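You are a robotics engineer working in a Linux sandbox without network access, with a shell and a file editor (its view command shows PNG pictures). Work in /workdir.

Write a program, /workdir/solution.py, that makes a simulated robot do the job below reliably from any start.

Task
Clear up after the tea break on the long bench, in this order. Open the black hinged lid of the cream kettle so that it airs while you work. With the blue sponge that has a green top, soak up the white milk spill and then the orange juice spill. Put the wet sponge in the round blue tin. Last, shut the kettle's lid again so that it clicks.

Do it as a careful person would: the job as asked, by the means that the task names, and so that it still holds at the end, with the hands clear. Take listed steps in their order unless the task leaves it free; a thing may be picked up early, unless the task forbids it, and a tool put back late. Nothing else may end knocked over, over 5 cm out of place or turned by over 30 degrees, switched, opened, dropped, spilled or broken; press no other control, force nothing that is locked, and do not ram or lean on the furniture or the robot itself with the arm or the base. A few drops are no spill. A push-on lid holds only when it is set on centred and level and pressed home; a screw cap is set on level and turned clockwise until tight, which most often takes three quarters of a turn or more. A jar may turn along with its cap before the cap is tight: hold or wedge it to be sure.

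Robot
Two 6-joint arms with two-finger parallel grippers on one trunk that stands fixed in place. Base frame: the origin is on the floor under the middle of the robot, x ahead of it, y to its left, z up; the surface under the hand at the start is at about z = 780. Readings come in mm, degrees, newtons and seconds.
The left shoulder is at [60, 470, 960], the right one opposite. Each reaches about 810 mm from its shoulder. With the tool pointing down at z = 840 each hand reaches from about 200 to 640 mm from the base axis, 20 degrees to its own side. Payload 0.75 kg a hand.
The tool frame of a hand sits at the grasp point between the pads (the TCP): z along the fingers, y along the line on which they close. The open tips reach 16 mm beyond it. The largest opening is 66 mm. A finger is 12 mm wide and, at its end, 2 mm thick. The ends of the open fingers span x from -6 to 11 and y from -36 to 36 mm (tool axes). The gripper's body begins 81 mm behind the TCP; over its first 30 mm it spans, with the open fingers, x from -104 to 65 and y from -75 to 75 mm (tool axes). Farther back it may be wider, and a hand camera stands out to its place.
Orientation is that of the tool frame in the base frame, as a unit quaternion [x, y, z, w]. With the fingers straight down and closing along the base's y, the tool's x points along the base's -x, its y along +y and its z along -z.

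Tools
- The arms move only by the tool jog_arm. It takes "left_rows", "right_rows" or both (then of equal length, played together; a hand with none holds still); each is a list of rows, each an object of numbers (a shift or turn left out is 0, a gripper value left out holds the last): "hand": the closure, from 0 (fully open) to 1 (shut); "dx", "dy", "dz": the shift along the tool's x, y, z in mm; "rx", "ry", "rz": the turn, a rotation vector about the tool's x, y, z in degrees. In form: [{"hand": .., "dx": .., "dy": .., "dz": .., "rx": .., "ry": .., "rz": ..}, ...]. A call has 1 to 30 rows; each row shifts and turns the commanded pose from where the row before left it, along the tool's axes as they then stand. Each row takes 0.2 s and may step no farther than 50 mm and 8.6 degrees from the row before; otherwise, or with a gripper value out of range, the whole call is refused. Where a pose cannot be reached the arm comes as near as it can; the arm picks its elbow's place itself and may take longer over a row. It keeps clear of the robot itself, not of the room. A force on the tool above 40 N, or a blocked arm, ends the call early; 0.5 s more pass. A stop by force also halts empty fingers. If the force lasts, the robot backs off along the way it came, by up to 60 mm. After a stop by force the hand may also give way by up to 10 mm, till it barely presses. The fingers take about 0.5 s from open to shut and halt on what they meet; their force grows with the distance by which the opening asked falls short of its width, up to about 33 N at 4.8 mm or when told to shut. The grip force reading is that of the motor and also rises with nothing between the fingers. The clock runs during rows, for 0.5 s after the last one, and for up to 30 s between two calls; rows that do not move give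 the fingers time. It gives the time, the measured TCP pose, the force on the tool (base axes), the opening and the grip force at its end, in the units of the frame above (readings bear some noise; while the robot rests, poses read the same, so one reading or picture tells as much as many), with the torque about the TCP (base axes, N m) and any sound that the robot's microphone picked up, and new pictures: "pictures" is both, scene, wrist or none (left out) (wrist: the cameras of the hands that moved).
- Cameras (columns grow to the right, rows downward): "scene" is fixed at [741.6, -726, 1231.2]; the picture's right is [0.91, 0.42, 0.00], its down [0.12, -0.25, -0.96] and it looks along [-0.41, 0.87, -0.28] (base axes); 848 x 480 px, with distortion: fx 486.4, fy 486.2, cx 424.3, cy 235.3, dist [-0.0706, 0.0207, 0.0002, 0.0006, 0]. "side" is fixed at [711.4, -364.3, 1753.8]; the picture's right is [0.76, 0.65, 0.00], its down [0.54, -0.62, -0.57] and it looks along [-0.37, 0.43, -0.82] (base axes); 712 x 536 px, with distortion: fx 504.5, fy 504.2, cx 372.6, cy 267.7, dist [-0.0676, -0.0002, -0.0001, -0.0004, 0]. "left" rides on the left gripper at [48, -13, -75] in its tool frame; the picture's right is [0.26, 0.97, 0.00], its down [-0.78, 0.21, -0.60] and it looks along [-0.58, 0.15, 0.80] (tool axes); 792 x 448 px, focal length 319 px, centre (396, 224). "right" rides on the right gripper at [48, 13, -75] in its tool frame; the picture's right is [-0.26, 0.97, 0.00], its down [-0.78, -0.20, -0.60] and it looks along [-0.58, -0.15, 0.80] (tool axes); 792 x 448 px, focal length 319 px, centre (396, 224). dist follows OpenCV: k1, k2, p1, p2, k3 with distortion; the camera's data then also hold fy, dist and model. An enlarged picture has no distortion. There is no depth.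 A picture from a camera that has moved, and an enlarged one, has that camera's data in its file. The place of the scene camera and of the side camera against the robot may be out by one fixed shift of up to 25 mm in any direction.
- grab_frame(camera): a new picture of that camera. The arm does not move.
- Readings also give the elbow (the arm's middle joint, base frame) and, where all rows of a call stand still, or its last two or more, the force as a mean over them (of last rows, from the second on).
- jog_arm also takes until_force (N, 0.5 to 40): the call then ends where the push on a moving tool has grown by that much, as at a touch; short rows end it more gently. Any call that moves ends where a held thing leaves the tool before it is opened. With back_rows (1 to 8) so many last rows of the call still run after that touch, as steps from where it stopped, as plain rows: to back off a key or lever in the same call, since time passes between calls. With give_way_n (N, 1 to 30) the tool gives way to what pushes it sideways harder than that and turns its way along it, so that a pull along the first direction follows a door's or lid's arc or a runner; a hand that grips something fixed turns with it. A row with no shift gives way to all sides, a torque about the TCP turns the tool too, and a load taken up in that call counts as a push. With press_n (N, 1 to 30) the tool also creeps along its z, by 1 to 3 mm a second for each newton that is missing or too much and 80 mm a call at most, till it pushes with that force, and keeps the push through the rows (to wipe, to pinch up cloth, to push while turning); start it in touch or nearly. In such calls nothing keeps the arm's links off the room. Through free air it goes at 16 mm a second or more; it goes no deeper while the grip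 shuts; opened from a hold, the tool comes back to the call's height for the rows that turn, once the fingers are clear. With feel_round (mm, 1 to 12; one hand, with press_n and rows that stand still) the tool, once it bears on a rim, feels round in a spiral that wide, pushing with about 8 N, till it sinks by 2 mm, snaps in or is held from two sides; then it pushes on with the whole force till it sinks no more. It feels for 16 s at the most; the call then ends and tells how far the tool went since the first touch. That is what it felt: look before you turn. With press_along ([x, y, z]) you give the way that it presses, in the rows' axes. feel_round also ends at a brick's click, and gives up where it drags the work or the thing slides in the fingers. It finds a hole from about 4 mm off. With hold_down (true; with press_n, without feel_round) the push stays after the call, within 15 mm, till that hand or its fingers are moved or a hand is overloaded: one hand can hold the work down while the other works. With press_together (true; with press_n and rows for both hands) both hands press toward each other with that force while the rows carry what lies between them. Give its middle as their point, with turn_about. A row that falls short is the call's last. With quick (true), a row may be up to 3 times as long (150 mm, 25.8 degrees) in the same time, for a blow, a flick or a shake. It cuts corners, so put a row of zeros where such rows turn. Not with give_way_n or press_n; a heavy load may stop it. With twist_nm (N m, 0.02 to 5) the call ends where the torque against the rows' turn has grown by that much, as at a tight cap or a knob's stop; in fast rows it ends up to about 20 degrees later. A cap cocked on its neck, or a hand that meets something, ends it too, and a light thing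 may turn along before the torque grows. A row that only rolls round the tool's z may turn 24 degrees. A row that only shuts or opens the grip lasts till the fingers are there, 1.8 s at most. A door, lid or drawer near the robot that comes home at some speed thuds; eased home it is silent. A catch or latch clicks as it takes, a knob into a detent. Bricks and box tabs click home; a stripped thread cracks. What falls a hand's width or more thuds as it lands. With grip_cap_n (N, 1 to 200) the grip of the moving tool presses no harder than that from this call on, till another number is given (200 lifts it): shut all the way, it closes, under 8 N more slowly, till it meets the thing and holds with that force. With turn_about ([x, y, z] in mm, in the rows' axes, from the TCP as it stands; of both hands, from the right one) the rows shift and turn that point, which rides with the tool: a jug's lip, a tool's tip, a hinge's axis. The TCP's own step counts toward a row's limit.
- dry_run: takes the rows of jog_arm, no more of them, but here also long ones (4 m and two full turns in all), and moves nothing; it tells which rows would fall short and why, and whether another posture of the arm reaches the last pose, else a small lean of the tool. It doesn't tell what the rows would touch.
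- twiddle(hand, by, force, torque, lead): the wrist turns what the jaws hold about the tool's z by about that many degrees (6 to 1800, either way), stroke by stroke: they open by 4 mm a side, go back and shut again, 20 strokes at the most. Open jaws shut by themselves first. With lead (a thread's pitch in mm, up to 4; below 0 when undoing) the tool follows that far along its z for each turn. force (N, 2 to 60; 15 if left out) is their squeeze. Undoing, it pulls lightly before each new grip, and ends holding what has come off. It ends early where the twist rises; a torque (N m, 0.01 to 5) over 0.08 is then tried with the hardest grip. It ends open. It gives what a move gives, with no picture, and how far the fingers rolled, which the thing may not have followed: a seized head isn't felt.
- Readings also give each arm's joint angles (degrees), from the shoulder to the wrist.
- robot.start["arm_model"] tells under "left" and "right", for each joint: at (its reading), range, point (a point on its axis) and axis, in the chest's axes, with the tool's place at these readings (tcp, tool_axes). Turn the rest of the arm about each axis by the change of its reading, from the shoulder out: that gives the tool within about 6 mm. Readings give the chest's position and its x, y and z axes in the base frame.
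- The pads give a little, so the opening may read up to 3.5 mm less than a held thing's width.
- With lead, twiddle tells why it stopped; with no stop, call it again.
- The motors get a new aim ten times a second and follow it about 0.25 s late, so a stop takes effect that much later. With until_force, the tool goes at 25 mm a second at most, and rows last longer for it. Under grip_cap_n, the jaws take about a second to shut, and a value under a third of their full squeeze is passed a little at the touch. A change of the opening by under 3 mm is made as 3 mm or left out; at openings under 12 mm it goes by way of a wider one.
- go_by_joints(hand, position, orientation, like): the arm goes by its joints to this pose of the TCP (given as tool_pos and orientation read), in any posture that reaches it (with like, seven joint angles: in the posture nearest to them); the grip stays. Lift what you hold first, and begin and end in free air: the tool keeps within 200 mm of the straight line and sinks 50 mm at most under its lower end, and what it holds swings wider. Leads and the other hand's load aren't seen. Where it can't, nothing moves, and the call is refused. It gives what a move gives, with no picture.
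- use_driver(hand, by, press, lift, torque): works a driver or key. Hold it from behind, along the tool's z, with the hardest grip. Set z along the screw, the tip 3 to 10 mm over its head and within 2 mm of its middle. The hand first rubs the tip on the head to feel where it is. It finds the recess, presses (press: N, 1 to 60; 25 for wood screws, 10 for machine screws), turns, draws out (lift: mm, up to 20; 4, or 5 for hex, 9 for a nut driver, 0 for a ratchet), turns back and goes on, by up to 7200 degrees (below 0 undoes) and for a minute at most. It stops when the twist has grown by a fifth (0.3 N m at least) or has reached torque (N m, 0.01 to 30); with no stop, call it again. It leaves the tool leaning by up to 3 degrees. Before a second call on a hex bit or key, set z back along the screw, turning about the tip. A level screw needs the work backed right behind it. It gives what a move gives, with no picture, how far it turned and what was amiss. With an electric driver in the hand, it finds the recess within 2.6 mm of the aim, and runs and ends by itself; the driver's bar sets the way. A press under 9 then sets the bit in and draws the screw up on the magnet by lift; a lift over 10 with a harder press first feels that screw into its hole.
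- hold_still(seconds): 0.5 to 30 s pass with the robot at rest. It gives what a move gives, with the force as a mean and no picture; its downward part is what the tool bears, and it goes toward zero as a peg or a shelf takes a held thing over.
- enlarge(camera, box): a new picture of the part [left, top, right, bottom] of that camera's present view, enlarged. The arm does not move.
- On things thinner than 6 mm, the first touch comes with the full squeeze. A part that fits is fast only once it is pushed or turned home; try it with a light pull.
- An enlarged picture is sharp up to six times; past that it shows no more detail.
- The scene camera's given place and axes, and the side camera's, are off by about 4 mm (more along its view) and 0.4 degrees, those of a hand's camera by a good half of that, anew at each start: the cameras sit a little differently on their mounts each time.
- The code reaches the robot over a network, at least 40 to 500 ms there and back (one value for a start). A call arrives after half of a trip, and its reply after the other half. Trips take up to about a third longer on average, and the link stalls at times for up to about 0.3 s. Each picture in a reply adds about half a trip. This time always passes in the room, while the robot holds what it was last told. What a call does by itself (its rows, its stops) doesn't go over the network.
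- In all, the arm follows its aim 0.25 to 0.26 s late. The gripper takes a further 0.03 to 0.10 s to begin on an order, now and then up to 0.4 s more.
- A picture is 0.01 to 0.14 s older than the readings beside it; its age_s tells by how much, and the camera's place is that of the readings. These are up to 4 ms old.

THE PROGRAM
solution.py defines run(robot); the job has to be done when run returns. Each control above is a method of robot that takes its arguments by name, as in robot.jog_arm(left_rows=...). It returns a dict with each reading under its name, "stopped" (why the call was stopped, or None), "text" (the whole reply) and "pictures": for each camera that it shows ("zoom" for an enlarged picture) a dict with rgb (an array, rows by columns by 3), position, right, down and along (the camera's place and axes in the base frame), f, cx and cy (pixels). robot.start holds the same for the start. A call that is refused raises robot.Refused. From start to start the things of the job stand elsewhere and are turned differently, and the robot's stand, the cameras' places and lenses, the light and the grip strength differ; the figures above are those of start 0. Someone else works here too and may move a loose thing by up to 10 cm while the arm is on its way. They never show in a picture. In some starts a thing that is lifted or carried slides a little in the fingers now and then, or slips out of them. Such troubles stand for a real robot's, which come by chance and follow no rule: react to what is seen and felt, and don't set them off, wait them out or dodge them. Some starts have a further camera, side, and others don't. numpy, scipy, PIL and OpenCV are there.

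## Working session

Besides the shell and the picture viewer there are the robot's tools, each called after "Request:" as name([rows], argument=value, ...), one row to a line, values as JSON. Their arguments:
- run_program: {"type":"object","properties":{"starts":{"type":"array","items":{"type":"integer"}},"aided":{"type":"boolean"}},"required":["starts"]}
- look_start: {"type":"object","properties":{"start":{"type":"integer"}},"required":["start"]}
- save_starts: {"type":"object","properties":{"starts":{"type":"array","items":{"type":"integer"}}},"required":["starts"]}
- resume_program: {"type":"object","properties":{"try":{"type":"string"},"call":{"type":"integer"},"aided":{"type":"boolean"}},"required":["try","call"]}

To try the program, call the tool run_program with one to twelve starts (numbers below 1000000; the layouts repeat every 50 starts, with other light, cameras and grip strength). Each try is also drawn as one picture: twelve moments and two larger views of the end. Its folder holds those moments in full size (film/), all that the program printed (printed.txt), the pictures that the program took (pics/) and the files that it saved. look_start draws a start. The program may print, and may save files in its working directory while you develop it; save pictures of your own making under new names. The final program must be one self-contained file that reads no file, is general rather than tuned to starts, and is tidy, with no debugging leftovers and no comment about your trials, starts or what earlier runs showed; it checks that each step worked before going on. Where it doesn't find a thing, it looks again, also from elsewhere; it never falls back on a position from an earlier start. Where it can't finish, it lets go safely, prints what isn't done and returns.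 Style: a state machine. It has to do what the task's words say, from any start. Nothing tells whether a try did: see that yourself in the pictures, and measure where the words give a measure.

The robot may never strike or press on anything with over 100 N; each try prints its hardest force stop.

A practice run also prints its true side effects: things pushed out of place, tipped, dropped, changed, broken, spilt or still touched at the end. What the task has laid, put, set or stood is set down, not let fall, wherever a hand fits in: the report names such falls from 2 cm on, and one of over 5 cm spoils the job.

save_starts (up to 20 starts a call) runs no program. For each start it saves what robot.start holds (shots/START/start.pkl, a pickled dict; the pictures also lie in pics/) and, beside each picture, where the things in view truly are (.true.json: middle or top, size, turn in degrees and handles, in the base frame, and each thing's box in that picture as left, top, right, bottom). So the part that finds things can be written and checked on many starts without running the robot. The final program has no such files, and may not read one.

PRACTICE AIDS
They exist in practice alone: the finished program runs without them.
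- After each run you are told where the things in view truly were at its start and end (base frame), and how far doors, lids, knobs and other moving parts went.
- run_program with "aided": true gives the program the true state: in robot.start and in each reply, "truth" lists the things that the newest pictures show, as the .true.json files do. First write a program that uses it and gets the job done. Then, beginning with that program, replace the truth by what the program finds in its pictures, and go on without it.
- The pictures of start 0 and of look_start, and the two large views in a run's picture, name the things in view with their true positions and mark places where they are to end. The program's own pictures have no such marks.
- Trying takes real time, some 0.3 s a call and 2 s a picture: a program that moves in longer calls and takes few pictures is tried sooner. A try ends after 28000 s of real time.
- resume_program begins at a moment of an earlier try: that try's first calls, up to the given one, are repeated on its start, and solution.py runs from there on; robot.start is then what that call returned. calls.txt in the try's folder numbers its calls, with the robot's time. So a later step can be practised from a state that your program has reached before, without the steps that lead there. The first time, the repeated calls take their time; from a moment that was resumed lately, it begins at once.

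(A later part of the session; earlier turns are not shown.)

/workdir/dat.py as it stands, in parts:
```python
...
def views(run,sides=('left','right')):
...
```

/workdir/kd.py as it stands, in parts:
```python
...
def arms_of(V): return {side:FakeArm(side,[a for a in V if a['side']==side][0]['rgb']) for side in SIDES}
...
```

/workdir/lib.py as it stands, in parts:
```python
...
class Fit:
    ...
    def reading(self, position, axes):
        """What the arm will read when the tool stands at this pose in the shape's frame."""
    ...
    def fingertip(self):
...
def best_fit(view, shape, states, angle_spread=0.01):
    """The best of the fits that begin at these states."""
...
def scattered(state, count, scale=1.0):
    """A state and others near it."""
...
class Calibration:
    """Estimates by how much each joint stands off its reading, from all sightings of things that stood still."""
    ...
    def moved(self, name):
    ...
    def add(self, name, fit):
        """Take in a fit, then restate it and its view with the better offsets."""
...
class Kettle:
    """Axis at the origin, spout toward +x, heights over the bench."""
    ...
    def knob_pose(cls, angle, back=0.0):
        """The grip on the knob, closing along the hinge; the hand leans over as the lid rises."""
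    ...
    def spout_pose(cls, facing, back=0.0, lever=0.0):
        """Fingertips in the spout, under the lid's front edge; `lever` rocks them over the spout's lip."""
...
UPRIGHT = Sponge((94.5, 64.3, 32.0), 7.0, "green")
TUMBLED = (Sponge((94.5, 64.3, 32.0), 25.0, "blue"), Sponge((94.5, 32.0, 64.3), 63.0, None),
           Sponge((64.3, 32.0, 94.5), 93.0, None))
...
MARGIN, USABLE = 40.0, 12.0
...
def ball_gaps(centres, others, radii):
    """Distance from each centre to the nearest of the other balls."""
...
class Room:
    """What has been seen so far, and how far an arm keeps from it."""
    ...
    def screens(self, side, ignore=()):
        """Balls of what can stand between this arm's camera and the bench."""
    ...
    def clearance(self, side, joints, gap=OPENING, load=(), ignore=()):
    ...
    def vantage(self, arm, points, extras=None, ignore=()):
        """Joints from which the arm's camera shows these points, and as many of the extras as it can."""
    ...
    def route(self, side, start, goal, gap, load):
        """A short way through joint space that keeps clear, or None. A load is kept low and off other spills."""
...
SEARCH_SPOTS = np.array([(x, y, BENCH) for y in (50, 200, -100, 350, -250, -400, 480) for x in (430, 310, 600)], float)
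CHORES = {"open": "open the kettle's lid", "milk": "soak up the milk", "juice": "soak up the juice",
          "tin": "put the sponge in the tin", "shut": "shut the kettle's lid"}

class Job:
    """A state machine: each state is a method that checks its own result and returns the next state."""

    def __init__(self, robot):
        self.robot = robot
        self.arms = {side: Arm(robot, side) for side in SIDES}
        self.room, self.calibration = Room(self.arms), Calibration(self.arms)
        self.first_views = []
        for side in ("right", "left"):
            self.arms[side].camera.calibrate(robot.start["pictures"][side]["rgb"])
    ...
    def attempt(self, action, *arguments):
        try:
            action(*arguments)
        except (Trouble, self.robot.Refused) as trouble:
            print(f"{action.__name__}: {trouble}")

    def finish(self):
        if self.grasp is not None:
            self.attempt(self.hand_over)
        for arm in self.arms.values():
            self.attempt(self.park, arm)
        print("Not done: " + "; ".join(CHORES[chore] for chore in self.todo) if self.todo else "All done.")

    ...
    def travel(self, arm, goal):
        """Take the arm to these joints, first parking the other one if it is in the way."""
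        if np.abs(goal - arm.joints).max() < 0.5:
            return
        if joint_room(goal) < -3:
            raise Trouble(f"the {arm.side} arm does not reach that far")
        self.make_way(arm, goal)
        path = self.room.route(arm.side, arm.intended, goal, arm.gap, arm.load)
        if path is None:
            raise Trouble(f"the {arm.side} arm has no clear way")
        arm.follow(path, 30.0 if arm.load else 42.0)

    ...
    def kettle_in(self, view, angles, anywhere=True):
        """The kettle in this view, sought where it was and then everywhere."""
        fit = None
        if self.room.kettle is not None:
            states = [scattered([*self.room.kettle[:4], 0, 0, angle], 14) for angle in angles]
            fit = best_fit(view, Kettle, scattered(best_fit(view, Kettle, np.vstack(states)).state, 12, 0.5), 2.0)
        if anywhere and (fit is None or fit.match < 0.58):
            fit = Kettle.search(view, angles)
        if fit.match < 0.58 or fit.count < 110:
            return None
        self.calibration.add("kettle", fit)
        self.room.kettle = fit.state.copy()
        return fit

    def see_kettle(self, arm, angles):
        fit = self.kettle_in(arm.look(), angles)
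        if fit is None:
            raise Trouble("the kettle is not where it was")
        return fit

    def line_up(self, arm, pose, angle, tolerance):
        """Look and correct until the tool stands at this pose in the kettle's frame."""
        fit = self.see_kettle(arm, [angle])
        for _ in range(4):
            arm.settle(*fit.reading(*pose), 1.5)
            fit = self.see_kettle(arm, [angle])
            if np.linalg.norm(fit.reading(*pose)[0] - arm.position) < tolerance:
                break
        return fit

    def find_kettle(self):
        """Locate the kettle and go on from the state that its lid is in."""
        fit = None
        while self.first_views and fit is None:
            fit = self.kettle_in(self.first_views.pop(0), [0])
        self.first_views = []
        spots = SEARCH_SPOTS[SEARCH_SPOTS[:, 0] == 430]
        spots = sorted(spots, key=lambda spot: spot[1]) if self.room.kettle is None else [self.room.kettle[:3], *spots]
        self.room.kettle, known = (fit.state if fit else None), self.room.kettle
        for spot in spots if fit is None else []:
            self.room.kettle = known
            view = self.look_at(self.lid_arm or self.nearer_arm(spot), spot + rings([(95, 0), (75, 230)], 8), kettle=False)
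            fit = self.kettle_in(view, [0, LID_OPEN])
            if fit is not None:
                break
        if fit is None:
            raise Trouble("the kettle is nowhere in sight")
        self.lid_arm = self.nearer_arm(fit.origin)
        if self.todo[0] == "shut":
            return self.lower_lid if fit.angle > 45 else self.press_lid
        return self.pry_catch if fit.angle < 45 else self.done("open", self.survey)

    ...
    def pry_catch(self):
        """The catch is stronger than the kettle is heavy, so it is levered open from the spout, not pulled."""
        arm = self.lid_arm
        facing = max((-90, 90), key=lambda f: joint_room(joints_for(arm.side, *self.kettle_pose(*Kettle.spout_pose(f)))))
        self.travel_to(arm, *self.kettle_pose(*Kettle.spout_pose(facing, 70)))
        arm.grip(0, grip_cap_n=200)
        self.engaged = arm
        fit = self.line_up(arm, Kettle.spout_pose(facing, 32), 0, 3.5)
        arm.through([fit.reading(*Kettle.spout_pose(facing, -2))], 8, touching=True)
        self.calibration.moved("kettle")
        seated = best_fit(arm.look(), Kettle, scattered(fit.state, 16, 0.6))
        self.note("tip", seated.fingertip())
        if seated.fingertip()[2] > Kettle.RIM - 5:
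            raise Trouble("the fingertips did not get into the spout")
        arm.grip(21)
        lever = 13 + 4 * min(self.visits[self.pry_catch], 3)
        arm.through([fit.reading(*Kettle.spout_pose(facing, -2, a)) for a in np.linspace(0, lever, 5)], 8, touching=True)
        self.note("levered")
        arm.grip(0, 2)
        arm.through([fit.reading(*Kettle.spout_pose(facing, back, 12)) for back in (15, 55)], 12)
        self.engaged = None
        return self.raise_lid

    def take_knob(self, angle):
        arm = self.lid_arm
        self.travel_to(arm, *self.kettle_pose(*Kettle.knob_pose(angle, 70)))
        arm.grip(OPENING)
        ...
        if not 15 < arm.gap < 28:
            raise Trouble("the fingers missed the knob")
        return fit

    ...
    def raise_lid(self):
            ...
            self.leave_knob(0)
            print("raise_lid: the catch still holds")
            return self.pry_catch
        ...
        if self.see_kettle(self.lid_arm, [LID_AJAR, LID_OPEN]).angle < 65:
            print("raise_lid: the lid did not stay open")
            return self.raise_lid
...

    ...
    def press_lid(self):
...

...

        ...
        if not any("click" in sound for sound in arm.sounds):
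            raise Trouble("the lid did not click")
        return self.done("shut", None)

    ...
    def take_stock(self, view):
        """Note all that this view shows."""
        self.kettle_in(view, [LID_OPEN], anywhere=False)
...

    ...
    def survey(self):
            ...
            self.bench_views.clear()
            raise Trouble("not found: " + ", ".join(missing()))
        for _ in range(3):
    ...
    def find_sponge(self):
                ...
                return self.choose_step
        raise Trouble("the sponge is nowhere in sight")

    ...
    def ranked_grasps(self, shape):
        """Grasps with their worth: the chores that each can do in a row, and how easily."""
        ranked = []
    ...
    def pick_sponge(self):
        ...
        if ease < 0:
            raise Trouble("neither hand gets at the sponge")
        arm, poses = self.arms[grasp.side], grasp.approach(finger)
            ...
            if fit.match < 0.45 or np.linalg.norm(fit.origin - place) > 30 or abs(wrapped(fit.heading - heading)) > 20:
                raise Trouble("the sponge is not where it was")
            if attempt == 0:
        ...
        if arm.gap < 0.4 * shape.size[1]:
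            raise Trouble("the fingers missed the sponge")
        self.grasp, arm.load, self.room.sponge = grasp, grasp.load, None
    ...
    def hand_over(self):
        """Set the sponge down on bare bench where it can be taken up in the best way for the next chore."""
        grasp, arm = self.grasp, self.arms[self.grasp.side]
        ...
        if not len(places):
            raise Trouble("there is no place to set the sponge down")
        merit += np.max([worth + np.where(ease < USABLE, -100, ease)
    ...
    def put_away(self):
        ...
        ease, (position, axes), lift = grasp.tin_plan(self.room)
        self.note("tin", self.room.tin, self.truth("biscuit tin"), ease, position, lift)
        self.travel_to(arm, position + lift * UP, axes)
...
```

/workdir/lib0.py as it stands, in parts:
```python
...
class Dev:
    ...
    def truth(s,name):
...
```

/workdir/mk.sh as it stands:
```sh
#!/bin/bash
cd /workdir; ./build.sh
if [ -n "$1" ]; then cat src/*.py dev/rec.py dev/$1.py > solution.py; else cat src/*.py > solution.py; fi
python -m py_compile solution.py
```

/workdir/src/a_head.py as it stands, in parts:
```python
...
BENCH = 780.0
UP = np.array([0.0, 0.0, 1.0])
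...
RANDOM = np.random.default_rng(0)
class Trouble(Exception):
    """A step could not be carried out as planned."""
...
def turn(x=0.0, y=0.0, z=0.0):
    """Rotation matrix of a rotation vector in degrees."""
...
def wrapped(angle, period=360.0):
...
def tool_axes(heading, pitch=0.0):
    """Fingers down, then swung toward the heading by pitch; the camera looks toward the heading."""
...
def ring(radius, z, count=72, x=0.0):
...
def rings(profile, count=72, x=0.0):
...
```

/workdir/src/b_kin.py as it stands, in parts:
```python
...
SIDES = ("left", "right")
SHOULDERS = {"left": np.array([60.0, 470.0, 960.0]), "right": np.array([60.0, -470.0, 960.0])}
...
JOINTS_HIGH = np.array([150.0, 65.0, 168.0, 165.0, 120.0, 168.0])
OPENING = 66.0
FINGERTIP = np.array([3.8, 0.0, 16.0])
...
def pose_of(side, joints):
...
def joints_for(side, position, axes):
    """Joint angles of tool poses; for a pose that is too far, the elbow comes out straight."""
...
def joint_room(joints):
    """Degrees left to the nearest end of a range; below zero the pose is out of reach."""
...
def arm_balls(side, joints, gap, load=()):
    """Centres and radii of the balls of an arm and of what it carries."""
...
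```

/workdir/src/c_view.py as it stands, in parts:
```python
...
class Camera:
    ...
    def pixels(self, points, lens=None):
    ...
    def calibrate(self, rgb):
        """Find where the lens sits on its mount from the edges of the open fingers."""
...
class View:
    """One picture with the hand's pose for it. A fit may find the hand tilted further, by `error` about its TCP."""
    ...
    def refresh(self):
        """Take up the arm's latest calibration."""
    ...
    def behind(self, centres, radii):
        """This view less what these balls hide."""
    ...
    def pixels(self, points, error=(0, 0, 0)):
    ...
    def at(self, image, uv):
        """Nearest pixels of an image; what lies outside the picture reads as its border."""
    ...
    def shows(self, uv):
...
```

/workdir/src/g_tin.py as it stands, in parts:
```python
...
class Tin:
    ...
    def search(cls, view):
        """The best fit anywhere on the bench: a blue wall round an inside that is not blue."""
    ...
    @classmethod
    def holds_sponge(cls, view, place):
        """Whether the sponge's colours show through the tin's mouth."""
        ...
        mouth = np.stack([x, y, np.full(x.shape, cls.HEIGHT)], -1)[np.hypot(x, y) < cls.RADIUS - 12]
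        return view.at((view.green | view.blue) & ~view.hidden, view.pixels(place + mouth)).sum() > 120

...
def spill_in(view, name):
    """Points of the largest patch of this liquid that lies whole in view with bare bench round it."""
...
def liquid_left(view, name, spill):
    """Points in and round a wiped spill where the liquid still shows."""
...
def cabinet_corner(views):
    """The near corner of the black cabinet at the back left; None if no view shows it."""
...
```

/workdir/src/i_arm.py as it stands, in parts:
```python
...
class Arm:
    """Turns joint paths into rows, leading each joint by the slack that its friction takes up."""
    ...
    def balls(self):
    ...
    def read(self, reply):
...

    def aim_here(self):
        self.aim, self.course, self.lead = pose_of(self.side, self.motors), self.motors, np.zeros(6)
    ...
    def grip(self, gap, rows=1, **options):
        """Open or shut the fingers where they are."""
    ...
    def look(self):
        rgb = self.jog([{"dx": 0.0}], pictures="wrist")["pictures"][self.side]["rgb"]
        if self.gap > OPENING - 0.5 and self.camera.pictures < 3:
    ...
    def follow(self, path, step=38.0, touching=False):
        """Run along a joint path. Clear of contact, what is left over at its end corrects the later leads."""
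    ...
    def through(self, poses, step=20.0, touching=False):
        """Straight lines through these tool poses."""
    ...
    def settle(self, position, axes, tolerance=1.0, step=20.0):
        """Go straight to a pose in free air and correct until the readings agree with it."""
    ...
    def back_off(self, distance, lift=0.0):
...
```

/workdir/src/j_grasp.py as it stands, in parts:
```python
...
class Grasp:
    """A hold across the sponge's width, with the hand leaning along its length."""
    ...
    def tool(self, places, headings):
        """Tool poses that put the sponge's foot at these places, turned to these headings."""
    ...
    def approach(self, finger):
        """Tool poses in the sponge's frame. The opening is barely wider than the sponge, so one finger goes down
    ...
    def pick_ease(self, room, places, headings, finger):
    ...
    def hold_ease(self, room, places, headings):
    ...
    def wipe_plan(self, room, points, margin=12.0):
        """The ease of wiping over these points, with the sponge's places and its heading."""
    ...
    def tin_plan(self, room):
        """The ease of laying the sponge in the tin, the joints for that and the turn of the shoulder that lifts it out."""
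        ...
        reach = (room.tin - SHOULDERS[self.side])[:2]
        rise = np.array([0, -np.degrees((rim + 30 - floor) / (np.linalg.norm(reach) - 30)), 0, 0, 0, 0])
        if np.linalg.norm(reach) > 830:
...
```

```bash
cd /workdir && cat > src/m_job.py <<'EOF'


# ---------------------------------------------------------------- the job

LID_OPEN, LID_AJAR = 82.0, 3.0
PARKED = np.array([0.0, -20.0, 85.0, 0.0, 115.0, 0.0])
SHOULDER_UP = np.array([0.0, -1.0, 0.0, 0.0, 0.0, 0.0])
SEARCH_SPOTS = np.array([(x, y, BENCH) for y in (50, 200, -100, 350, -250, -400, 480) for x in (430, 310, 600)], float)
CHORES = {"open": "open the kettle's lid", "milk": "soak up the milk", "juice": "soak up the juice",
          "tin": "put the sponge in the tin", "shut": "shut the kettle's lid"}


def spots_near(place, count):
    return [place, *sorted(SEARCH_SPOTS, key=lambda spot: np.linalg.norm(spot - place))[:count]]


class Job:
    """A state machine: each state is a method that checks its own result and returns the next state."""

    def __init__(self, robot):
        self.robot = robot
        self.arms = {side: Arm(robot, side) for side in SIDES}
        self.room, self.calibration = Room(self.arms), Calibration(self.arms)
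        self.first_views = []
        for side in ("right", "left"):
            self.arms[side].camera.calibrate(robot.start["pictures"][side]["rgb"])
            self.first_views.append(View(self.arms[side], robot.start["pictures"][side]["rgb"]))
        self.todo = list(CHORES)
        self.visits = Counter()
        self.bench_views, self.spills, self.surveyed = [], {}, False
        self.sponge = self.grasp = self.lid_arm = self.engaged = None

    def run(self):
        allowed = {self.choose_step: 120, self.find_kettle: 14, self.pry_catch: 6, self.raise_lid: 7, self.survey: 3,
                   self.find_sponge: 16, self.pick_sponge: 16, self.hand_over: 8, self.wipe: 14, self.put_away: 9,
                   self.lower_lid: 5, self.press_lid: 5}
        state = self.choose_step
        while self.todo and self.visits[state] < allowed[state]:
            self.visits[state] += 1
            state = self.attempt(state)
            if state is None:
                self.attempt(self.disengage)
                state = self.choose_step
        self.finish()

    def attempt(self, action, *arguments):
        try:
            return action(*arguments)
        except (Trouble, self.robot.Refused) as trouble:
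            print(f"{action.__name__}: {trouble}")
            self.note("TROUBLE", action.__name__, trouble, self.truth("sponge"))
            return None

    def choose_step(self):
        chore = self.todo[0]
        if chore in ("open", "shut"):
            return self.find_kettle
        if not self.surveyed:
            return self.survey
        self.room.keep_dry = [self.spills[later].mean(0) for later in self.todo[1:] if later in self.spills]
        if not self.holding():
            return self.pick_sponge if self.sponge else self.find_sponge
        ease = self.chore_ease(self.grasp, chore)
        if ease < USABLE - 4 and self.ranked_grasps(self.grasp.shape)[0][0] > ease + 12:
            return self.hand_over
        return self.put_away if chore == "tin" else self.wipe

    def done(self, chore):
        self.todo.remove(chore)
        return self.choose_step

    def finish(self):
        if self.grasp is not None:
            self.attempt(self.hand_over)
        for arm in self.arms.values():
            self.attempt(self.park, arm)
        print("Not done: " + "; ".join(CHORES[chore] for chore in self.todo) if self.todo else "All done.")

    def disengage(self):
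        """Come away from whatever a hand was working on."""
        self.holding()
        arm, self.engaged = self.engaged, None
        if arm is not None:
            if arm.gap > 5 and not arm.load:
                arm.grip(arm.gap + 20)
            arm.back_off(30)
            way = arm.intended + np.outer(np.arange(3, 15), SHOULDER_UP)
            arm.follow([way[(self.room.clearance(arm.side, way, arm.gap, arm.load) > USABLE).argmax()]], 15)

    # ------------------------------------------------------------ getting about

    def travel(self, arm, goal):
        """Take the arm to these joints, first parking the other one if it is in the way."""
        if np.abs(goal - arm.joints).max() < 0.5:
            return
        if joint_room(goal) < -4:
            raise Trouble(f"the {arm.side} arm does not reach that far")
        self.make_way(arm, goal)
        path = self.room.route(arm.side, arm.intended, goal, arm.gap, arm.load)
        if path is None:
            raise Trouble(f"the {arm.side} arm has no clear way")
        arm.follow(path, 30.0 if arm.load else 42.0)

    def travel_to(self, arm, position, axes):
        self.travel(arm, joints_for(arm.side, position, axes))

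    def make_way(self, arm, joints):
        other = self.room.other(arm.side)
        centres, radii = arm_balls(arm.side, joints, OPENING, arm.load)
        if not other.load and (ball_gaps(centres, *other.balls()) - radii).min() < MARGIN:
            self.park(other)

    def park(self, arm):
        self.travel(arm, PARKED)

    def look_at(self, arm, points, extras=None, ignore=()):
        self.travel(arm, self.room.vantage(arm, points, extras, ignore))
        if arm.gap < OPENING - 1:
            arm.grip(OPENING)
        return arm.look()

    def unscreened(self, view, ignore=()):
        return view.behind(*self.room.screens(view.arm.side, ignore))

    def nearer_arm(self, point):
        return self.arms["left" if point[1] > 120 else "right"]

    # ------------------------------------------------------------ the kettle

    def kettle_pose(self, position, axes):
        spin = turn(z=self.room.kettle[3])
        return self.room.kettle[:3] + spin @ position, spin @ axes

    def kettle_in(self, view, angles, anywhere=True):
        """The kettle in this view, sought where it was and then everywhere."""
        view, fit = self.unscreened(view, ("kettle", "tin")), None
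        if self.room.kettle is not None:
            states = [scattered([*self.room.kettle[:4], 0, 0, angle], 14) for angle in angles]
            fit = best_fit(view, Kettle, scattered(best_fit(view, Kettle, np.vstack(states)).state, 12, 0.5), 2.0)
        if anywhere and (fit is None or fit.match < 0.58):
            fit = Kettle.search(view, angles)
        if fit.match < 0.58 or fit.count < 110:
            return None
        self.calibration.add("kettle", fit)
        self.room.kettle = fit.state.copy()
        return fit

    def see_kettle(self, arm, angles):
        fit = self.kettle_in(arm.look(), angles)
        if fit is None:
            raise Trouble("the kettle is not where it was")
        return fit

    def line_up(self, arm, pose, angle, tolerance):
        """Look and correct until the tool stands at this pose in the kettle's frame."""
        fit = self.see_kettle(arm, [angle])
        for _ in range(4):
            arm.settle(*fit.reading(*pose), 1.5)
            fit = self.see_kettle(arm, [angle])
            if np.linalg.norm(fit.reading(*pose)[0] - arm.position) < tolerance:
                break
        return fit

    def kettle_sightings(self):
        while self.first_views:
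            yield self.kettle_in(self.first_views.pop(0), [0])
        spots = sorted(SEARCH_SPOTS[SEARCH_SPOTS[:, 0] == 430], key=lambda spot: spot[1])
        for spot in spots if self.room.kettle is None else spots_near(self.room.kettle[:3], 6):
            view = self.look_at(self.lid_arm or self.nearer_arm(spot), spot + rings([(95, 0), (75, 230)], 8), ignore=("kettle",))
            yield self.kettle_in(view, [0, LID_OPEN])

    def find_kettle(self):
        """Locate the kettle and go on from the state that its lid is in."""
        fit = next(filter(None, self.kettle_sightings()), None)
        self.first_views.clear()
        if fit is None:
            raise Trouble("the kettle is nowhere in sight")
        self.lid_arm = self.nearer_arm(fit.origin)
        if self.todo[0] == "shut":
            return self.lower_lid if fit.angle > 45 else self.press_lid
        return self.pry_catch if fit.angle < 45 else self.done("open")

    def pry_catch(self):
        """The catch is stronger than the kettle is heavy, so it is levered open from the spout, not pulled."""
        arm = self.lid_arm
        facing = max((-90, 90), key=lambda f: joint_room(joints_for(arm.side, *self.kettle_pose(*Kettle.spout_pose(f)))))
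        self.travel_to(arm, *self.kettle_pose(*Kettle.spout_pose(facing, 70)))
        arm.grip(0, grip_cap_n=200)
        self.engaged = arm
        fit = self.line_up(arm, Kettle.spout_pose(facing, 32), 0, 3.5)
        arm.through([fit.reading(*Kettle.spout_pose(facing, -2))], 8, touching=True)
        self.calibration.moved("kettle")
        seated = best_fit(arm.look(), Kettle, scattered(fit.state, 16, 0.6))
        self.note("tip", seated.fingertip())
        if seated.fingertip()[2] > Kettle.RIM - 5:
            raise Trouble("the fingertips did not get into the spout")
        arm.grip(21)
        lever = 13 + 4 * min(self.visits[self.pry_catch], 3)
        arm.through([fit.reading(*Kettle.spout_pose(facing, -2, a)) for a in np.linspace(0, lever, 5)], 8, touching=True)
        self.note("levered")
        arm.grip(0, 2)
        arm.through([fit.reading(*Kettle.spout_pose(facing, back, 12)) for back in (15, 55)], 12)
        self.engaged = None
        return self.raise_lid

    def take_knob(self, angle):
        arm = self.lid_arm
        self.travel_to(arm, *self.kettle_pose(*Kettle.knob_pose(angle, 70)))
        arm.grip(OPENING)
        self.engaged = arm
        fit = self.line_up(arm, Kettle.knob_pose(angle, 30), angle, 5.0)
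        arm.settle(*fit.reading(*Kettle.knob_pose(angle)), 1.5, 10)
        self.calibration.moved("kettle")
        arm.grip(0, 2, grip_cap_n=15)
        self.note("knob", arm.gap)
        if not 15 < arm.gap < 28:
            raise Trouble("the fingers missed the knob")
        return fit

    def swing(self, fit, start, end):
        angles = np.linspace(start, end, int(abs(end - start) / 5) + 2)
        self.lid_arm.through([fit.reading(*Kettle.knob_pose(angle)) for angle in angles], 12, touching=True)

    def leave_knob(self, angle):
        self.lid_arm.grip(45)
        self.lid_arm.back_off(45)
        self.engaged = None
        self.room.kettle[6] = angle

    def raise_lid(self):
        trial = 16.0
        fit = self.take_knob(LID_AJAR)
        self.swing(fit, LID_AJAR, trial)
        view = self.lid_arm.look()
        free, caught = (best_fit(view, Kettle, scattered([*fit.origin + lift * UP, *fit.state[3:6], angle], 14)).match
                        for lift, angle in ((0, trial), (15, 0)))
        self.note("trial", free, caught)
        if caught > free:
            self.swing(fit, trial, 0)
            self.leave_knob(0)
            print("raise_lid: the catch still holds")
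            return self.pry_catch
        self.swing(fit, trial, LID_OPEN + 2 * min(self.visits[self.raise_lid], 4))
        self.note("swung")
        self.leave_knob(LID_OPEN)
        if self.see_kettle(self.lid_arm, [LID_AJAR, LID_OPEN]).angle < 65:
            print("raise_lid: the lid did not stay open")
            return self.raise_lid
        return self.done("open")

    def lower_lid(self):
        fit = self.take_knob(LID_OPEN)
        self.lid_arm.sounds.clear()
        self.swing(fit, LID_OPEN, 7)
        self.note("lowered")
        self.leave_knob(LID_AJAR)
        return self.press_lid

    def press_lid(self):
        arm, axes = self.lid_arm, tool_axes(180)

        def over_knob(height):
            return Kettle.KNOB + (5 + height) * UP - axes @ FINGERTIP, axes

        self.travel_to(arm, *self.kettle_pose(*over_knob(45)))
        self.engaged = arm
        fit = self.line_up(arm, over_knob(25), LID_AJAR, 4.0)
        arm.grip(0, grip_cap_n=200)
        for depth in range(0, 28, 3):
            if arm.heard("click"):
                break
            arm.through([fit.reading(*over_knob(-depth))], 8, touching=True)
        self.note("pressed", depth)
        arm.through([fit.reading(*over_knob(60))], 15)
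        self.engaged = None
        self.calibration.moved("kettle")
        if not arm.heard("click"):
            raise Trouble("the lid did not click")
        return self.done("shut")

    # ------------------------------------------------------------ the things on the bench

    def tin_in(self, view):
        fit = Tin.search(self.unscreened(view, ("tin",)))
        self.note("tinfit", fit.state[:6], fit.match, fit.count)
        if fit.match < 0.6 or fit.count < 70:
            return None
        self.calibration.add("tin", fit)
        self.room.tin = self.calibration.place("tin")
        return fit

    def sponge_in(self, view, shapes=(UPRIGHT,)):
        view = self.unscreened(view)
        for group in shapes[:1], shapes[1:]:
            fits = [fit for shape in group for fit in shape.search(view) if fit.match > 0.52 and fit.count > 50]
            if fits:
                self.sponge = max(fits, key=lambda fit: fit.match)
                self.calibration.add("sponge", self.sponge)
                self.room.sponge = self.sponge.origin
                return self.sponge
        return None

    def take_stock(self, view):
        """Note all that this view shows."""
        self.kettle_in(view, [LID_OPEN], anywhere=False)
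        self.tin_in(view)
        self.sponge_in(view)
        self.bench_views.append(self.unscreened(view))
        for seen in self.bench_views:
            seen.refresh()
            for name in ("milk", "juice"):
                points = spill_in(seen, name)
                if points is not None:
                    self.spills[name] = points
        self.room.cabinet = cabinet_corner(self.bench_views)

    def unseen(self, spot, radius):
        return not any(view.shows(view.pixels(spot + ring(radius, 0, 12))).all() for view in self.bench_views)

    def survey(self):
        def missing():
            found = {**self.spills, "tin": self.room.tin, "sponge": self.sponge}
            return [name for name in ("milk", "juice", "tin", "sponge") if found.get(name) is None]

        spots = [spot + RANDOM.uniform(-25, 25, 3) * [1, 1, 0] for spot in SEARCH_SPOTS
                 if np.linalg.norm(spot - self.room.kettle[:3]) > 150]
        for count, spot in enumerate(spots):
            if count > 1 and not missing():
                break
            if self.unseen(spot, 90):
                extras = np.array([other for other in spots if self.unseen(other, 60)] + [spot])
                self.take_stock(self.look_at(self.nearer_arm(spot), spot + ring(90, 0, 10), extras))
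        if missing():
            self.bench_views.clear()
            raise Trouble("not found: " + ", ".join(missing()))
        for _ in range(3):
            corner = np.r_[self.sponge.origin[:2] + 90 if self.room.cabinet is None else self.room.cabinet, BENCH]
            self.take_stock(self.look_at(self.arms["left"], corner + ring(70, 0, 10), self.sponge.origin + ring(70, 0, 8)))
            if self.room.cabinet is None or not self.unseen(np.r_[self.room.cabinet, BENCH], 45):
                break
        self.surveyed = True
        return self.choose_step

    def see_tin(self, arm):
        for spot in spots_near(self.room.tin, 5):
            fit = self.tin_in(self.look_at(arm, spot + rings([(Tin.RADIUS, 0), (Tin.RADIUS, Tin.HEIGHT)], 10), ignore=("tin",)))
            if fit is not None:
                return fit
        raise Trouble("the tin is nowhere in sight")

    def find_sponge(self):
        if self.todo[0] == "tin" and np.linalg.norm(self.room.sponge - self.room.tin) < 2 * Tin.RADIUS:
            if Tin.holds_sponge(self.see_tin(self.nearer_arm(self.room.tin))):
                self.room.sponge = None
                return self.done("tin")
        for spot in spots_near(self.room.sponge, 9):
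            if self.sponge_in(self.look_at(self.nearer_arm(spot), spot + ring(100, 15, 10)), (UPRIGHT, *TUMBLED)):
                return self.choose_step
        raise Trouble("the sponge is nowhere in sight")

    # ------------------------------------------------------------ the work with the sponge

    def chore_ease(self, grasp, chore):
        return (grasp.tin_plan(self.room) if chore == "tin" else grasp.wipe_plan(self.room, self.spills[chore]))[0]

    def ranked_grasps(self, shape):
        """Grasps with their worth: the chores that each can do in a row, and how easily."""
        ranked = []
        for side, tilt in product(SIDES, Grasp.TILTS):
            grasp, worth, least = Grasp(side, shape, tilt), -np.inf, MARGIN
            for count, chore in enumerate(self.todo[:-1]):
                least = min(least, self.chore_ease(grasp, chore))
                if least < USABLE:
                    worth = max(worth, least)
                    break
                worth = max(worth, 40 + 16 * count + least)
            ranked.append((worth - abs(tilt) / 12, grasp))
        return sorted(ranked, key=lambda entry: -entry[0])

    def holding(self):
        """Whether a hand has the sponge; if it has lost it, that is noted."""
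        if self.grasp is not None:
            arm = self.arms[self.grasp.side]
            arm.grip(0, 2)
            if arm.gap < 10:
                self.forget_grasp(arm)
        return self.grasp is not None

    def forget_grasp(self, arm):
        self.room.sponge = np.r_[(arm.position + arm.axes @ self.grasp.middle)[:2], BENCH]
        self.grasp, arm.load = None, ()

    def release(self, arm):
        """Open and draw the fingers off; shutting them then tells whether the sponge has stayed behind."""
        position, axes = pose_of(arm.side, arm.intended)
        self.forget_grasp(arm)
        for _ in range(3):
            arm.grip(OPENING, 4)
            self.note("opened", self.truth("sponge"))
            arm.through([(position - 34 * axes[:, 2], axes)], 14, touching=True)
            arm.grip(0, 2)
            self.note("drawn off", arm.gap, self.truth("sponge"))
            if arm.gap < 4:
                return
            arm.through([(position - 6 * axes[:, 2], axes)], 12, touching=True)
        raise Trouble("the sponge clings to the fingers")

    def pick_sponge(self):
        place, options = self.sponge.origin, []
        for (worth, grasp), flip, finger in product(self.ranked_grasps(self.sponge.shape), (0, 180), (-1, 1)):
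            ease = grasp.pick_ease(self.room, place[None], np.array([self.sponge.heading + flip]), finger)[0]
            options.append((worth + ease - 20 * max(USABLE - ease, 0), ease, grasp, self.sponge.heading + flip, finger))
        _, ease, grasp, heading, finger = max(options, key=lambda option: option[0])
        self.note("pick", grasp.side, grasp.tilt, heading, finger, ease)
        shape, self.sponge = self.sponge.shape, None
        if ease < 0:
            raise Trouble("neither hand gets at the sponge")
        arm, poses = self.arms[grasp.side], grasp.approach(finger)
        spin = turn(z=heading)
        self.make_way(arm, joints_for(arm.side, *grasp.tool(place, heading)))
        self.travel_to(arm, place + spin @ poses[0][0], spin @ poses[0][1])
        arm.grip(OPENING)
        self.engaged = arm
        for attempt in range(4):
            fit = best_fit(arm.look(), shape, scattered([*place, heading, 0, 0, 0], 20, 1.5))
            self.note("sponge", fit.state[:6], fit.match, fit.count, self.truth("sponge"))
            if fit.match < 0.45 or np.linalg.norm(fit.origin - place) > 30 or abs(wrapped(fit.heading - heading)) > 20:
                raise Trouble("the sponge is not where it was")
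            if attempt == 0:
                self.calibration.add("sponge", fit)
            elif np.linalg.norm(fit.reading(*poses[1])[0] - arm.position) < 4:
                break
            place, heading = fit.origin.copy(), fit.heading
            arm.settle(*fit.reading(*poses[1]), 1.5)
        self.calibration.moved("sponge")
        arm.through([fit.reading(*pose) for pose in poses[2:]], 7, touching=True)
        arm.grip(0, 2, grip_cap_n=9)
        self.note("gripped", arm.gap, self.truth("sponge"))
        if arm.gap < 0.4 * shape.size[1]:
            raise Trouble("the fingers missed the sponge")
        self.grasp, arm.load, self.room.sponge = grasp, grasp.load, None
        arm.back_off(0, 30)
        self.engaged = None
        self.note("lifted", arm.gap, self.truth("sponge"))
        return self.choose_step

    def hand_over(self):
        """Set the sponge down on bare bench where it can be taken up in the best way for the next chore."""
        grasp, arm = self.grasp, self.arms[self.grasp.side]
        spills = np.array([points.mean(0) for points in self.spills.values()])
        x, y, headings = (a.ravel() for a in np.meshgrid(np.arange(-30, 121, 30), np.arange(-30, 301, 30), np.arange(0, 360, 20)))
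        places = spills.min(0) + np.c_[x, y, 0 * x]
        merit = np.minimum(grasp.pick_ease(self.room, places, headings, 0), grasp.hold_ease(self.room, places, headings))
        for chore in set(self.todo) & set(self.spills):
            merit[np.linalg.norm(places - self.spills[chore].mean(0), axis=1) < 135] = 0
        places, headings, merit = (a[merit > USABLE] for a in (places, headings, merit))
        if not len(places):
            raise Trouble("there is no place to set the sponge down")
        takers = self.ranked_grasps(grasp.shape)[:4]
        merit += np.max([worth + np.where(ease < USABLE, -100, ease) for worth, taker in takers for flip in (0, 180)
                         for ease in [np.minimum(*(taker.pick_ease(self.room, places, headings + flip, f) for f in (-1, 1)))]], 0)
        best = (merit - np.linalg.norm(places - arm.position, axis=1) / 100).argmax()
        position, axes = grasp.tool(places[best], headings[best])
        self.note("over", places[best], headings[best])
        self.travel_to(arm, position + 30 * UP, axes)
        self.engaged = arm
        arm.settle(position + 10 * UP, axes, 2.0, 12)
        arm.through([(position + 4 * UP, axes)], 8, touching=True)
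        self.release(arm)
        arm.back_off(0, 35)
        self.engaged = None
        return self.choose_step

    def wipe(self):
        name, grasp, arm = self.todo[0], self.grasp, self.arms[self.grasp.side]
        _, places, heading = grasp.wipe_plan(self.room, self.spills[name])
        positions, axes = grasp.tool(places, heading)
        self.note("wipe", name, self.spills[name].mean(0), heading, _)
        self.make_way(arm, joints_for(arm.side, positions, axes))
        self.travel_to(arm, positions[0] + 25 * UP, axes)
        self.engaged = arm
        arm.through([(position - 5 * UP, axes) for position in (*positions, *positions[-2::-1])], 8, touching=True)
        self.note("wiped", arm.gap, arm.position[2] - positions[0][2], self.truth("sponge"))
        arm.through([(positions[0] + 35 * UP, axes)])
        self.engaged = None
        self.draw_aside(arm, self.spills[name].mean(0), heading)
        view = self.look_at(self.room.other(arm.side), self.spills[name].mean(0) + ring(75, 0, 12))
        left = liquid_left(self.unscreened(view), name, self.spills[name])
        self.note("residue", len(left))
        if len(left) > 5:
            self.spills[name] = np.vstack([self.spills[name], left])
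            return self.choose_step
        return self.done(name)

    def draw_aside(self, arm, place, heading):
        """Take the sponge off this place, so that the other hand can look at it."""
        places = place + ring(150, 35, 18)
        joints = joints_for(arm.side, *self.grasp.tool(places, heading))
        merit = self.room.ease(arm.side, joints, arm.gap, arm.load) - np.linalg.norm(places - SHOULDERS[arm.side], axis=1) / 10
        for spot in self.room.keep_dry:
            merit -= np.maximum(130 - np.linalg.norm(places - spot, axis=1), 0)
        self.travel(arm, joints[merit.argmax()])

    def put_away(self):
        arm, planned = self.arms[self.grasp.side], self.room.tin
        ease, joints, rise = self.grasp.tin_plan(self.room)
        self.note("tin", self.room.tin, self.truth("biscuit tin"), ease, joints)
        if ease < 0:
            raise Trouble("neither hand gets into the tin")
        self.travel(arm, joints + rise)
        self.see_tin(self.room.other(arm.side))
        position, axes = pose_of(arm.side, joints)
        joints = joints_for(arm.side, position + self.room.tin - planned, axes)
        if np.linalg.norm(self.room.tin - planned) > 15 or joint_room(joints) < -4:
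            return self.choose_step
        arm.settle(*pose_of(arm.side, joints + rise), 3.0)
        self.engaged = arm
        arm.follow([joints], 12, touching=True)
        self.note("low", self.room.tin, "miss", arm.position - pose_of(arm.side, joints)[0], "aim", arm.position + arm.axes @ self.grasp.middle, self.truth("sponge"))
        self.release(arm)
        arm.follow([arm.intended + rise], 14)
        self.engaged = None
        return self.find_sponge


def run(robot):
    Job(robot).run()
EOF
python - <<'EOF'
def sub(f,a,b,n=1):
    s=open(f).read(); assert s.count(a)>=1,(f,a); open(f,'w').write(s.replace(a,b,n))
sub('src/g_tin.py','def holds_sponge(cls, view, place):','def holds_sponge(cls, fit):')
sub('src/g_tin.py','''        return view.at((view.green | view.blue) & ~view.hidden, view.pixels(place + mouth)).sum() > 120''','''        view = fit.view
        return view.at((view.green | view.blue) & ~view.hidden, fit.pixels(mouth)).sum() > 120''')
sub('src/i_arm.py','''    def aim_here(self):''','''    def heard(self, word):
        return any(word in sound for sound in self.sounds)

    def aim_here(self):''')
sub('src/j_grasp.py','''rise = np.array([0, -np.degrees((rim + 30 - floor) / (np.linalg.norm(reach) - 30)), 0, 0, 0, 0])''','''rise = SHOULDER_UP * np.degrees((rim + 30 - floor) / (np.linalg.norm(reach) - 30))''')
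sub('src/m_job.py','''SHOULDER_UP = np.array([0.0, -1.0, 0.0, 0.0, 0.0, 0.0])\n''','')
sub('src/b_kin.py','''OPENING = 66.0''','''SHOULDER_UP = np.array([0.0, -1.0, 0.0, 0.0, 0.0, 0.0])\nOPENING = 66.0''')
EOF
./mk.sh d2 && cat > t13.py <<'EOF'
from kd import *
V=views('runs/014_start12'); A=arms_of(V)
for v in V:
    if v['i'] in (27,29,32,34,59,62,65,69,112,115):
        w=A[v['side']].view(v); c=v['T']['sponge']['centre']
        f=max((best_fit(w,UPRIGHT,scattered([c[0],c[1],780,h,0,0,0],20,1.5)) for h in (317,56)),key=lambda f:f.match)
        print(v['i'],f.state[:6],round(f.match,2),f.count)
EOF
python t13.py
```

```text
27 [324.7 280.8 781.6 317.4   0.8  -0.6] 0.72 96
29 [298.8 262.1 783.2 316.   -0.1   0.1] 0.77 97
32 [312.1 266.9 782.6 317.7   1.5  -0.3] 0.84 202
34 [306.  266.5 781.7 317.2  -0.    1.7] 0.74 271
59 [370.  140.5 782.   53.    0.5   0.7] 0.88 86
62 [381.5 145.4 778.3  54.6  -0.8   0.2] 0.89 90
65 [383.8 146.3 779.   54.6   0.5  -0.1] 0.77 151
69 [387.3 136.9 788.3  52.9   2.   -2. ] 0.74 92
112 [381.6 145.2 778.4  54.6  -0.8   0.1] 0.89 96
115 [381.6 146.5 777.   54.6  -0.3  -0.3] 0.76 163
```

Request:
run_program(starts=[12,0,21], aided=true)

```text
start 12: the program ran to its end; ended at 282 s after 117 calls; force stops 0; side effects: sponge was let fall 3 cm into its place; picture: runs/016_start12/film.png
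truly, at the start (base frame, mm): kettle lid middle [330.0, -254.0, 979.0], turned to -0.0 degrees (shut 0.0, open 82.0); sponge middle [315.0, 270.0, 796.0]; biscuit tin middle [543.0, -211.0, 822.0], turned 87.0 degrees; kettle middle [330.0, -282.0, 878.0], turned -90.0 degrees; old television middle [623.0, 640.0, 1272.0], turned -90.0 degrees; kettle switch middle [233.0, -306.0, 802.0], turned to -0.0 degrees (shut 0.0, open 14.0); yellow pot middle [350.0, -440.0, 830.0], turned 180.0 degrees
truly, at the end (base frame, mm): kettle lid middle [331.0, -258.0, 979.0], turned to -0.0 degrees (shut 0.0, open 82.0); sponge middle [539.0, -189.0, 800.0]; biscuit tin middle [543.0, -211.0, 822.0], turned 87.0 degrees; yellow pot middle [350.0, -440.0, 830.0], turned 180.0 degrees; old television middle [623.0, 640.0, 1272.0], turned -90.0 degrees; kettle middle [331.0, -286.0, 878.0], turned -89.0 degrees; kettle switch middle [235.0, -312.0, 802.0], turned to 0.0 degrees (shut 0.0, open 14.0)
truly, parts that move: kettle lid turns from 0 (shut) to 82 (open) degrees: -0 at the start, -0 to 82 on the way, -0 at the end; kettle switch turns from 0 (shut) to 14 (open) degrees: -0 at the start, -0 to -0 on the way, 0 at the end
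pick_sponge: the left arm stopped in row 11 (left hand): the held thing left the tool; the commanded pose is now the measured one
All done.

start 0: the program ran to its end; ended at 396 s after 150 calls; force stops 0; side effects: sponge was let fall 2 cm into its place; picture: runs/016_start0/film.png
truly, at the start (base frame, mm): kettle lid middle [380.0, -254.0, 979.0], turned to -0.0 degrees (shut 0.0, open 82.0); sponge middle [327.0, 237.0, 796.0]; biscuit tin middle [645.0, -167.0, 822.0], turned -141.0 degrees; kettle middle [380.0, -282.0, 878.0], turned -90.0 degrees; kettle switch middle [283.0, -306.0, 802.0], turned to -0.0 degrees (shut 0.0, open 14.0); old television middle [673.0, 640.0, 1272.0], turned -90.0 degrees
truly, at the end (base frame, mm): kettle lid middle [381.0, -260.0, 979.0], turned to -0.0 degrees (shut 0.0, open 82.0); sponge middle [637.0, -168.0, 800.0]; biscuit tin middle [633.0, -161.0, 822.0], turned -141.0 degrees; yellow pot middle [400.0, -440.0, 830.0], turned 180.0 degrees; kettle middle [382.0, -288.0, 878.0], turned -86.0 degrees; old television middle [673.0, 640.0, 1272.0], turned -90.0 degrees; kettle switch middle [287.0, -318.0, 802.0], turned to 0.0 degrees (shut 0.0, open 14.0)
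truly, parts that move: kettle lid turns from 0 (shut) to 82 (open) degrees: -0 at the start, -0 to 81.8 on the way, -0 at the end; kettle switch turns from 0 (shut) to 14 (open) degrees: -0 at the start, -0 to -0 on the way, 0 at the end
survey: not found: milk
All done.

start 21: the program ran to its end; ended at 244 s after 99 calls; force stops 0; side effects: none; picture: runs/016_start21/film.png
truly, at the start (base frame, mm): kettle lid middle [380.0, -204.0, 979.0], turned to -0.0 degrees (shut 0.0, open 82.0); sponge middle [355.0, 256.0, 796.0]; biscuit tin middle [622.0, -26.0, 822.0], turned -27.0 degrees; kettle middle [380.0, -232.0, 878.0], turned -90.0 degrees; kettle switch middle [283.0, -256.0, 802.0], turned to -0.0 degrees (shut 0.0, open 14.0)
truly, at the end (base frame, mm): kettle lid middle [380.0, -208.0, 979.0], turned to -0.0 degrees (shut 0.0, open 82.0); sponge middle [615.0, -22.0, 800.0]; biscuit tin middle [612.0, -14.0, 822.0], turned -30.0 degrees; yellow pot middle [400.0, -390.0, 830.0], turned 180.0 degrees; kettle middle [380.0, -236.0, 878.0], turned -88.0 degrees; old television middle [673.0, 690.0, 1272.0], turned -90.0 degrees; kettle switch middle [284.0, -262.0, 802.0], turned to 0.0 degrees (shut 0.0, open 14.0)
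truly, parts that move: kettle lid turns from 0 (shut) to 82 (open) degrees: -0 at the start, -0 to 81.8 on the way, -0 at the end; kettle switch turns from 0 (shut) to 14 (open) degrees: -0 at the start, -0 to -0 on the way, 0 at the end
All done.
```

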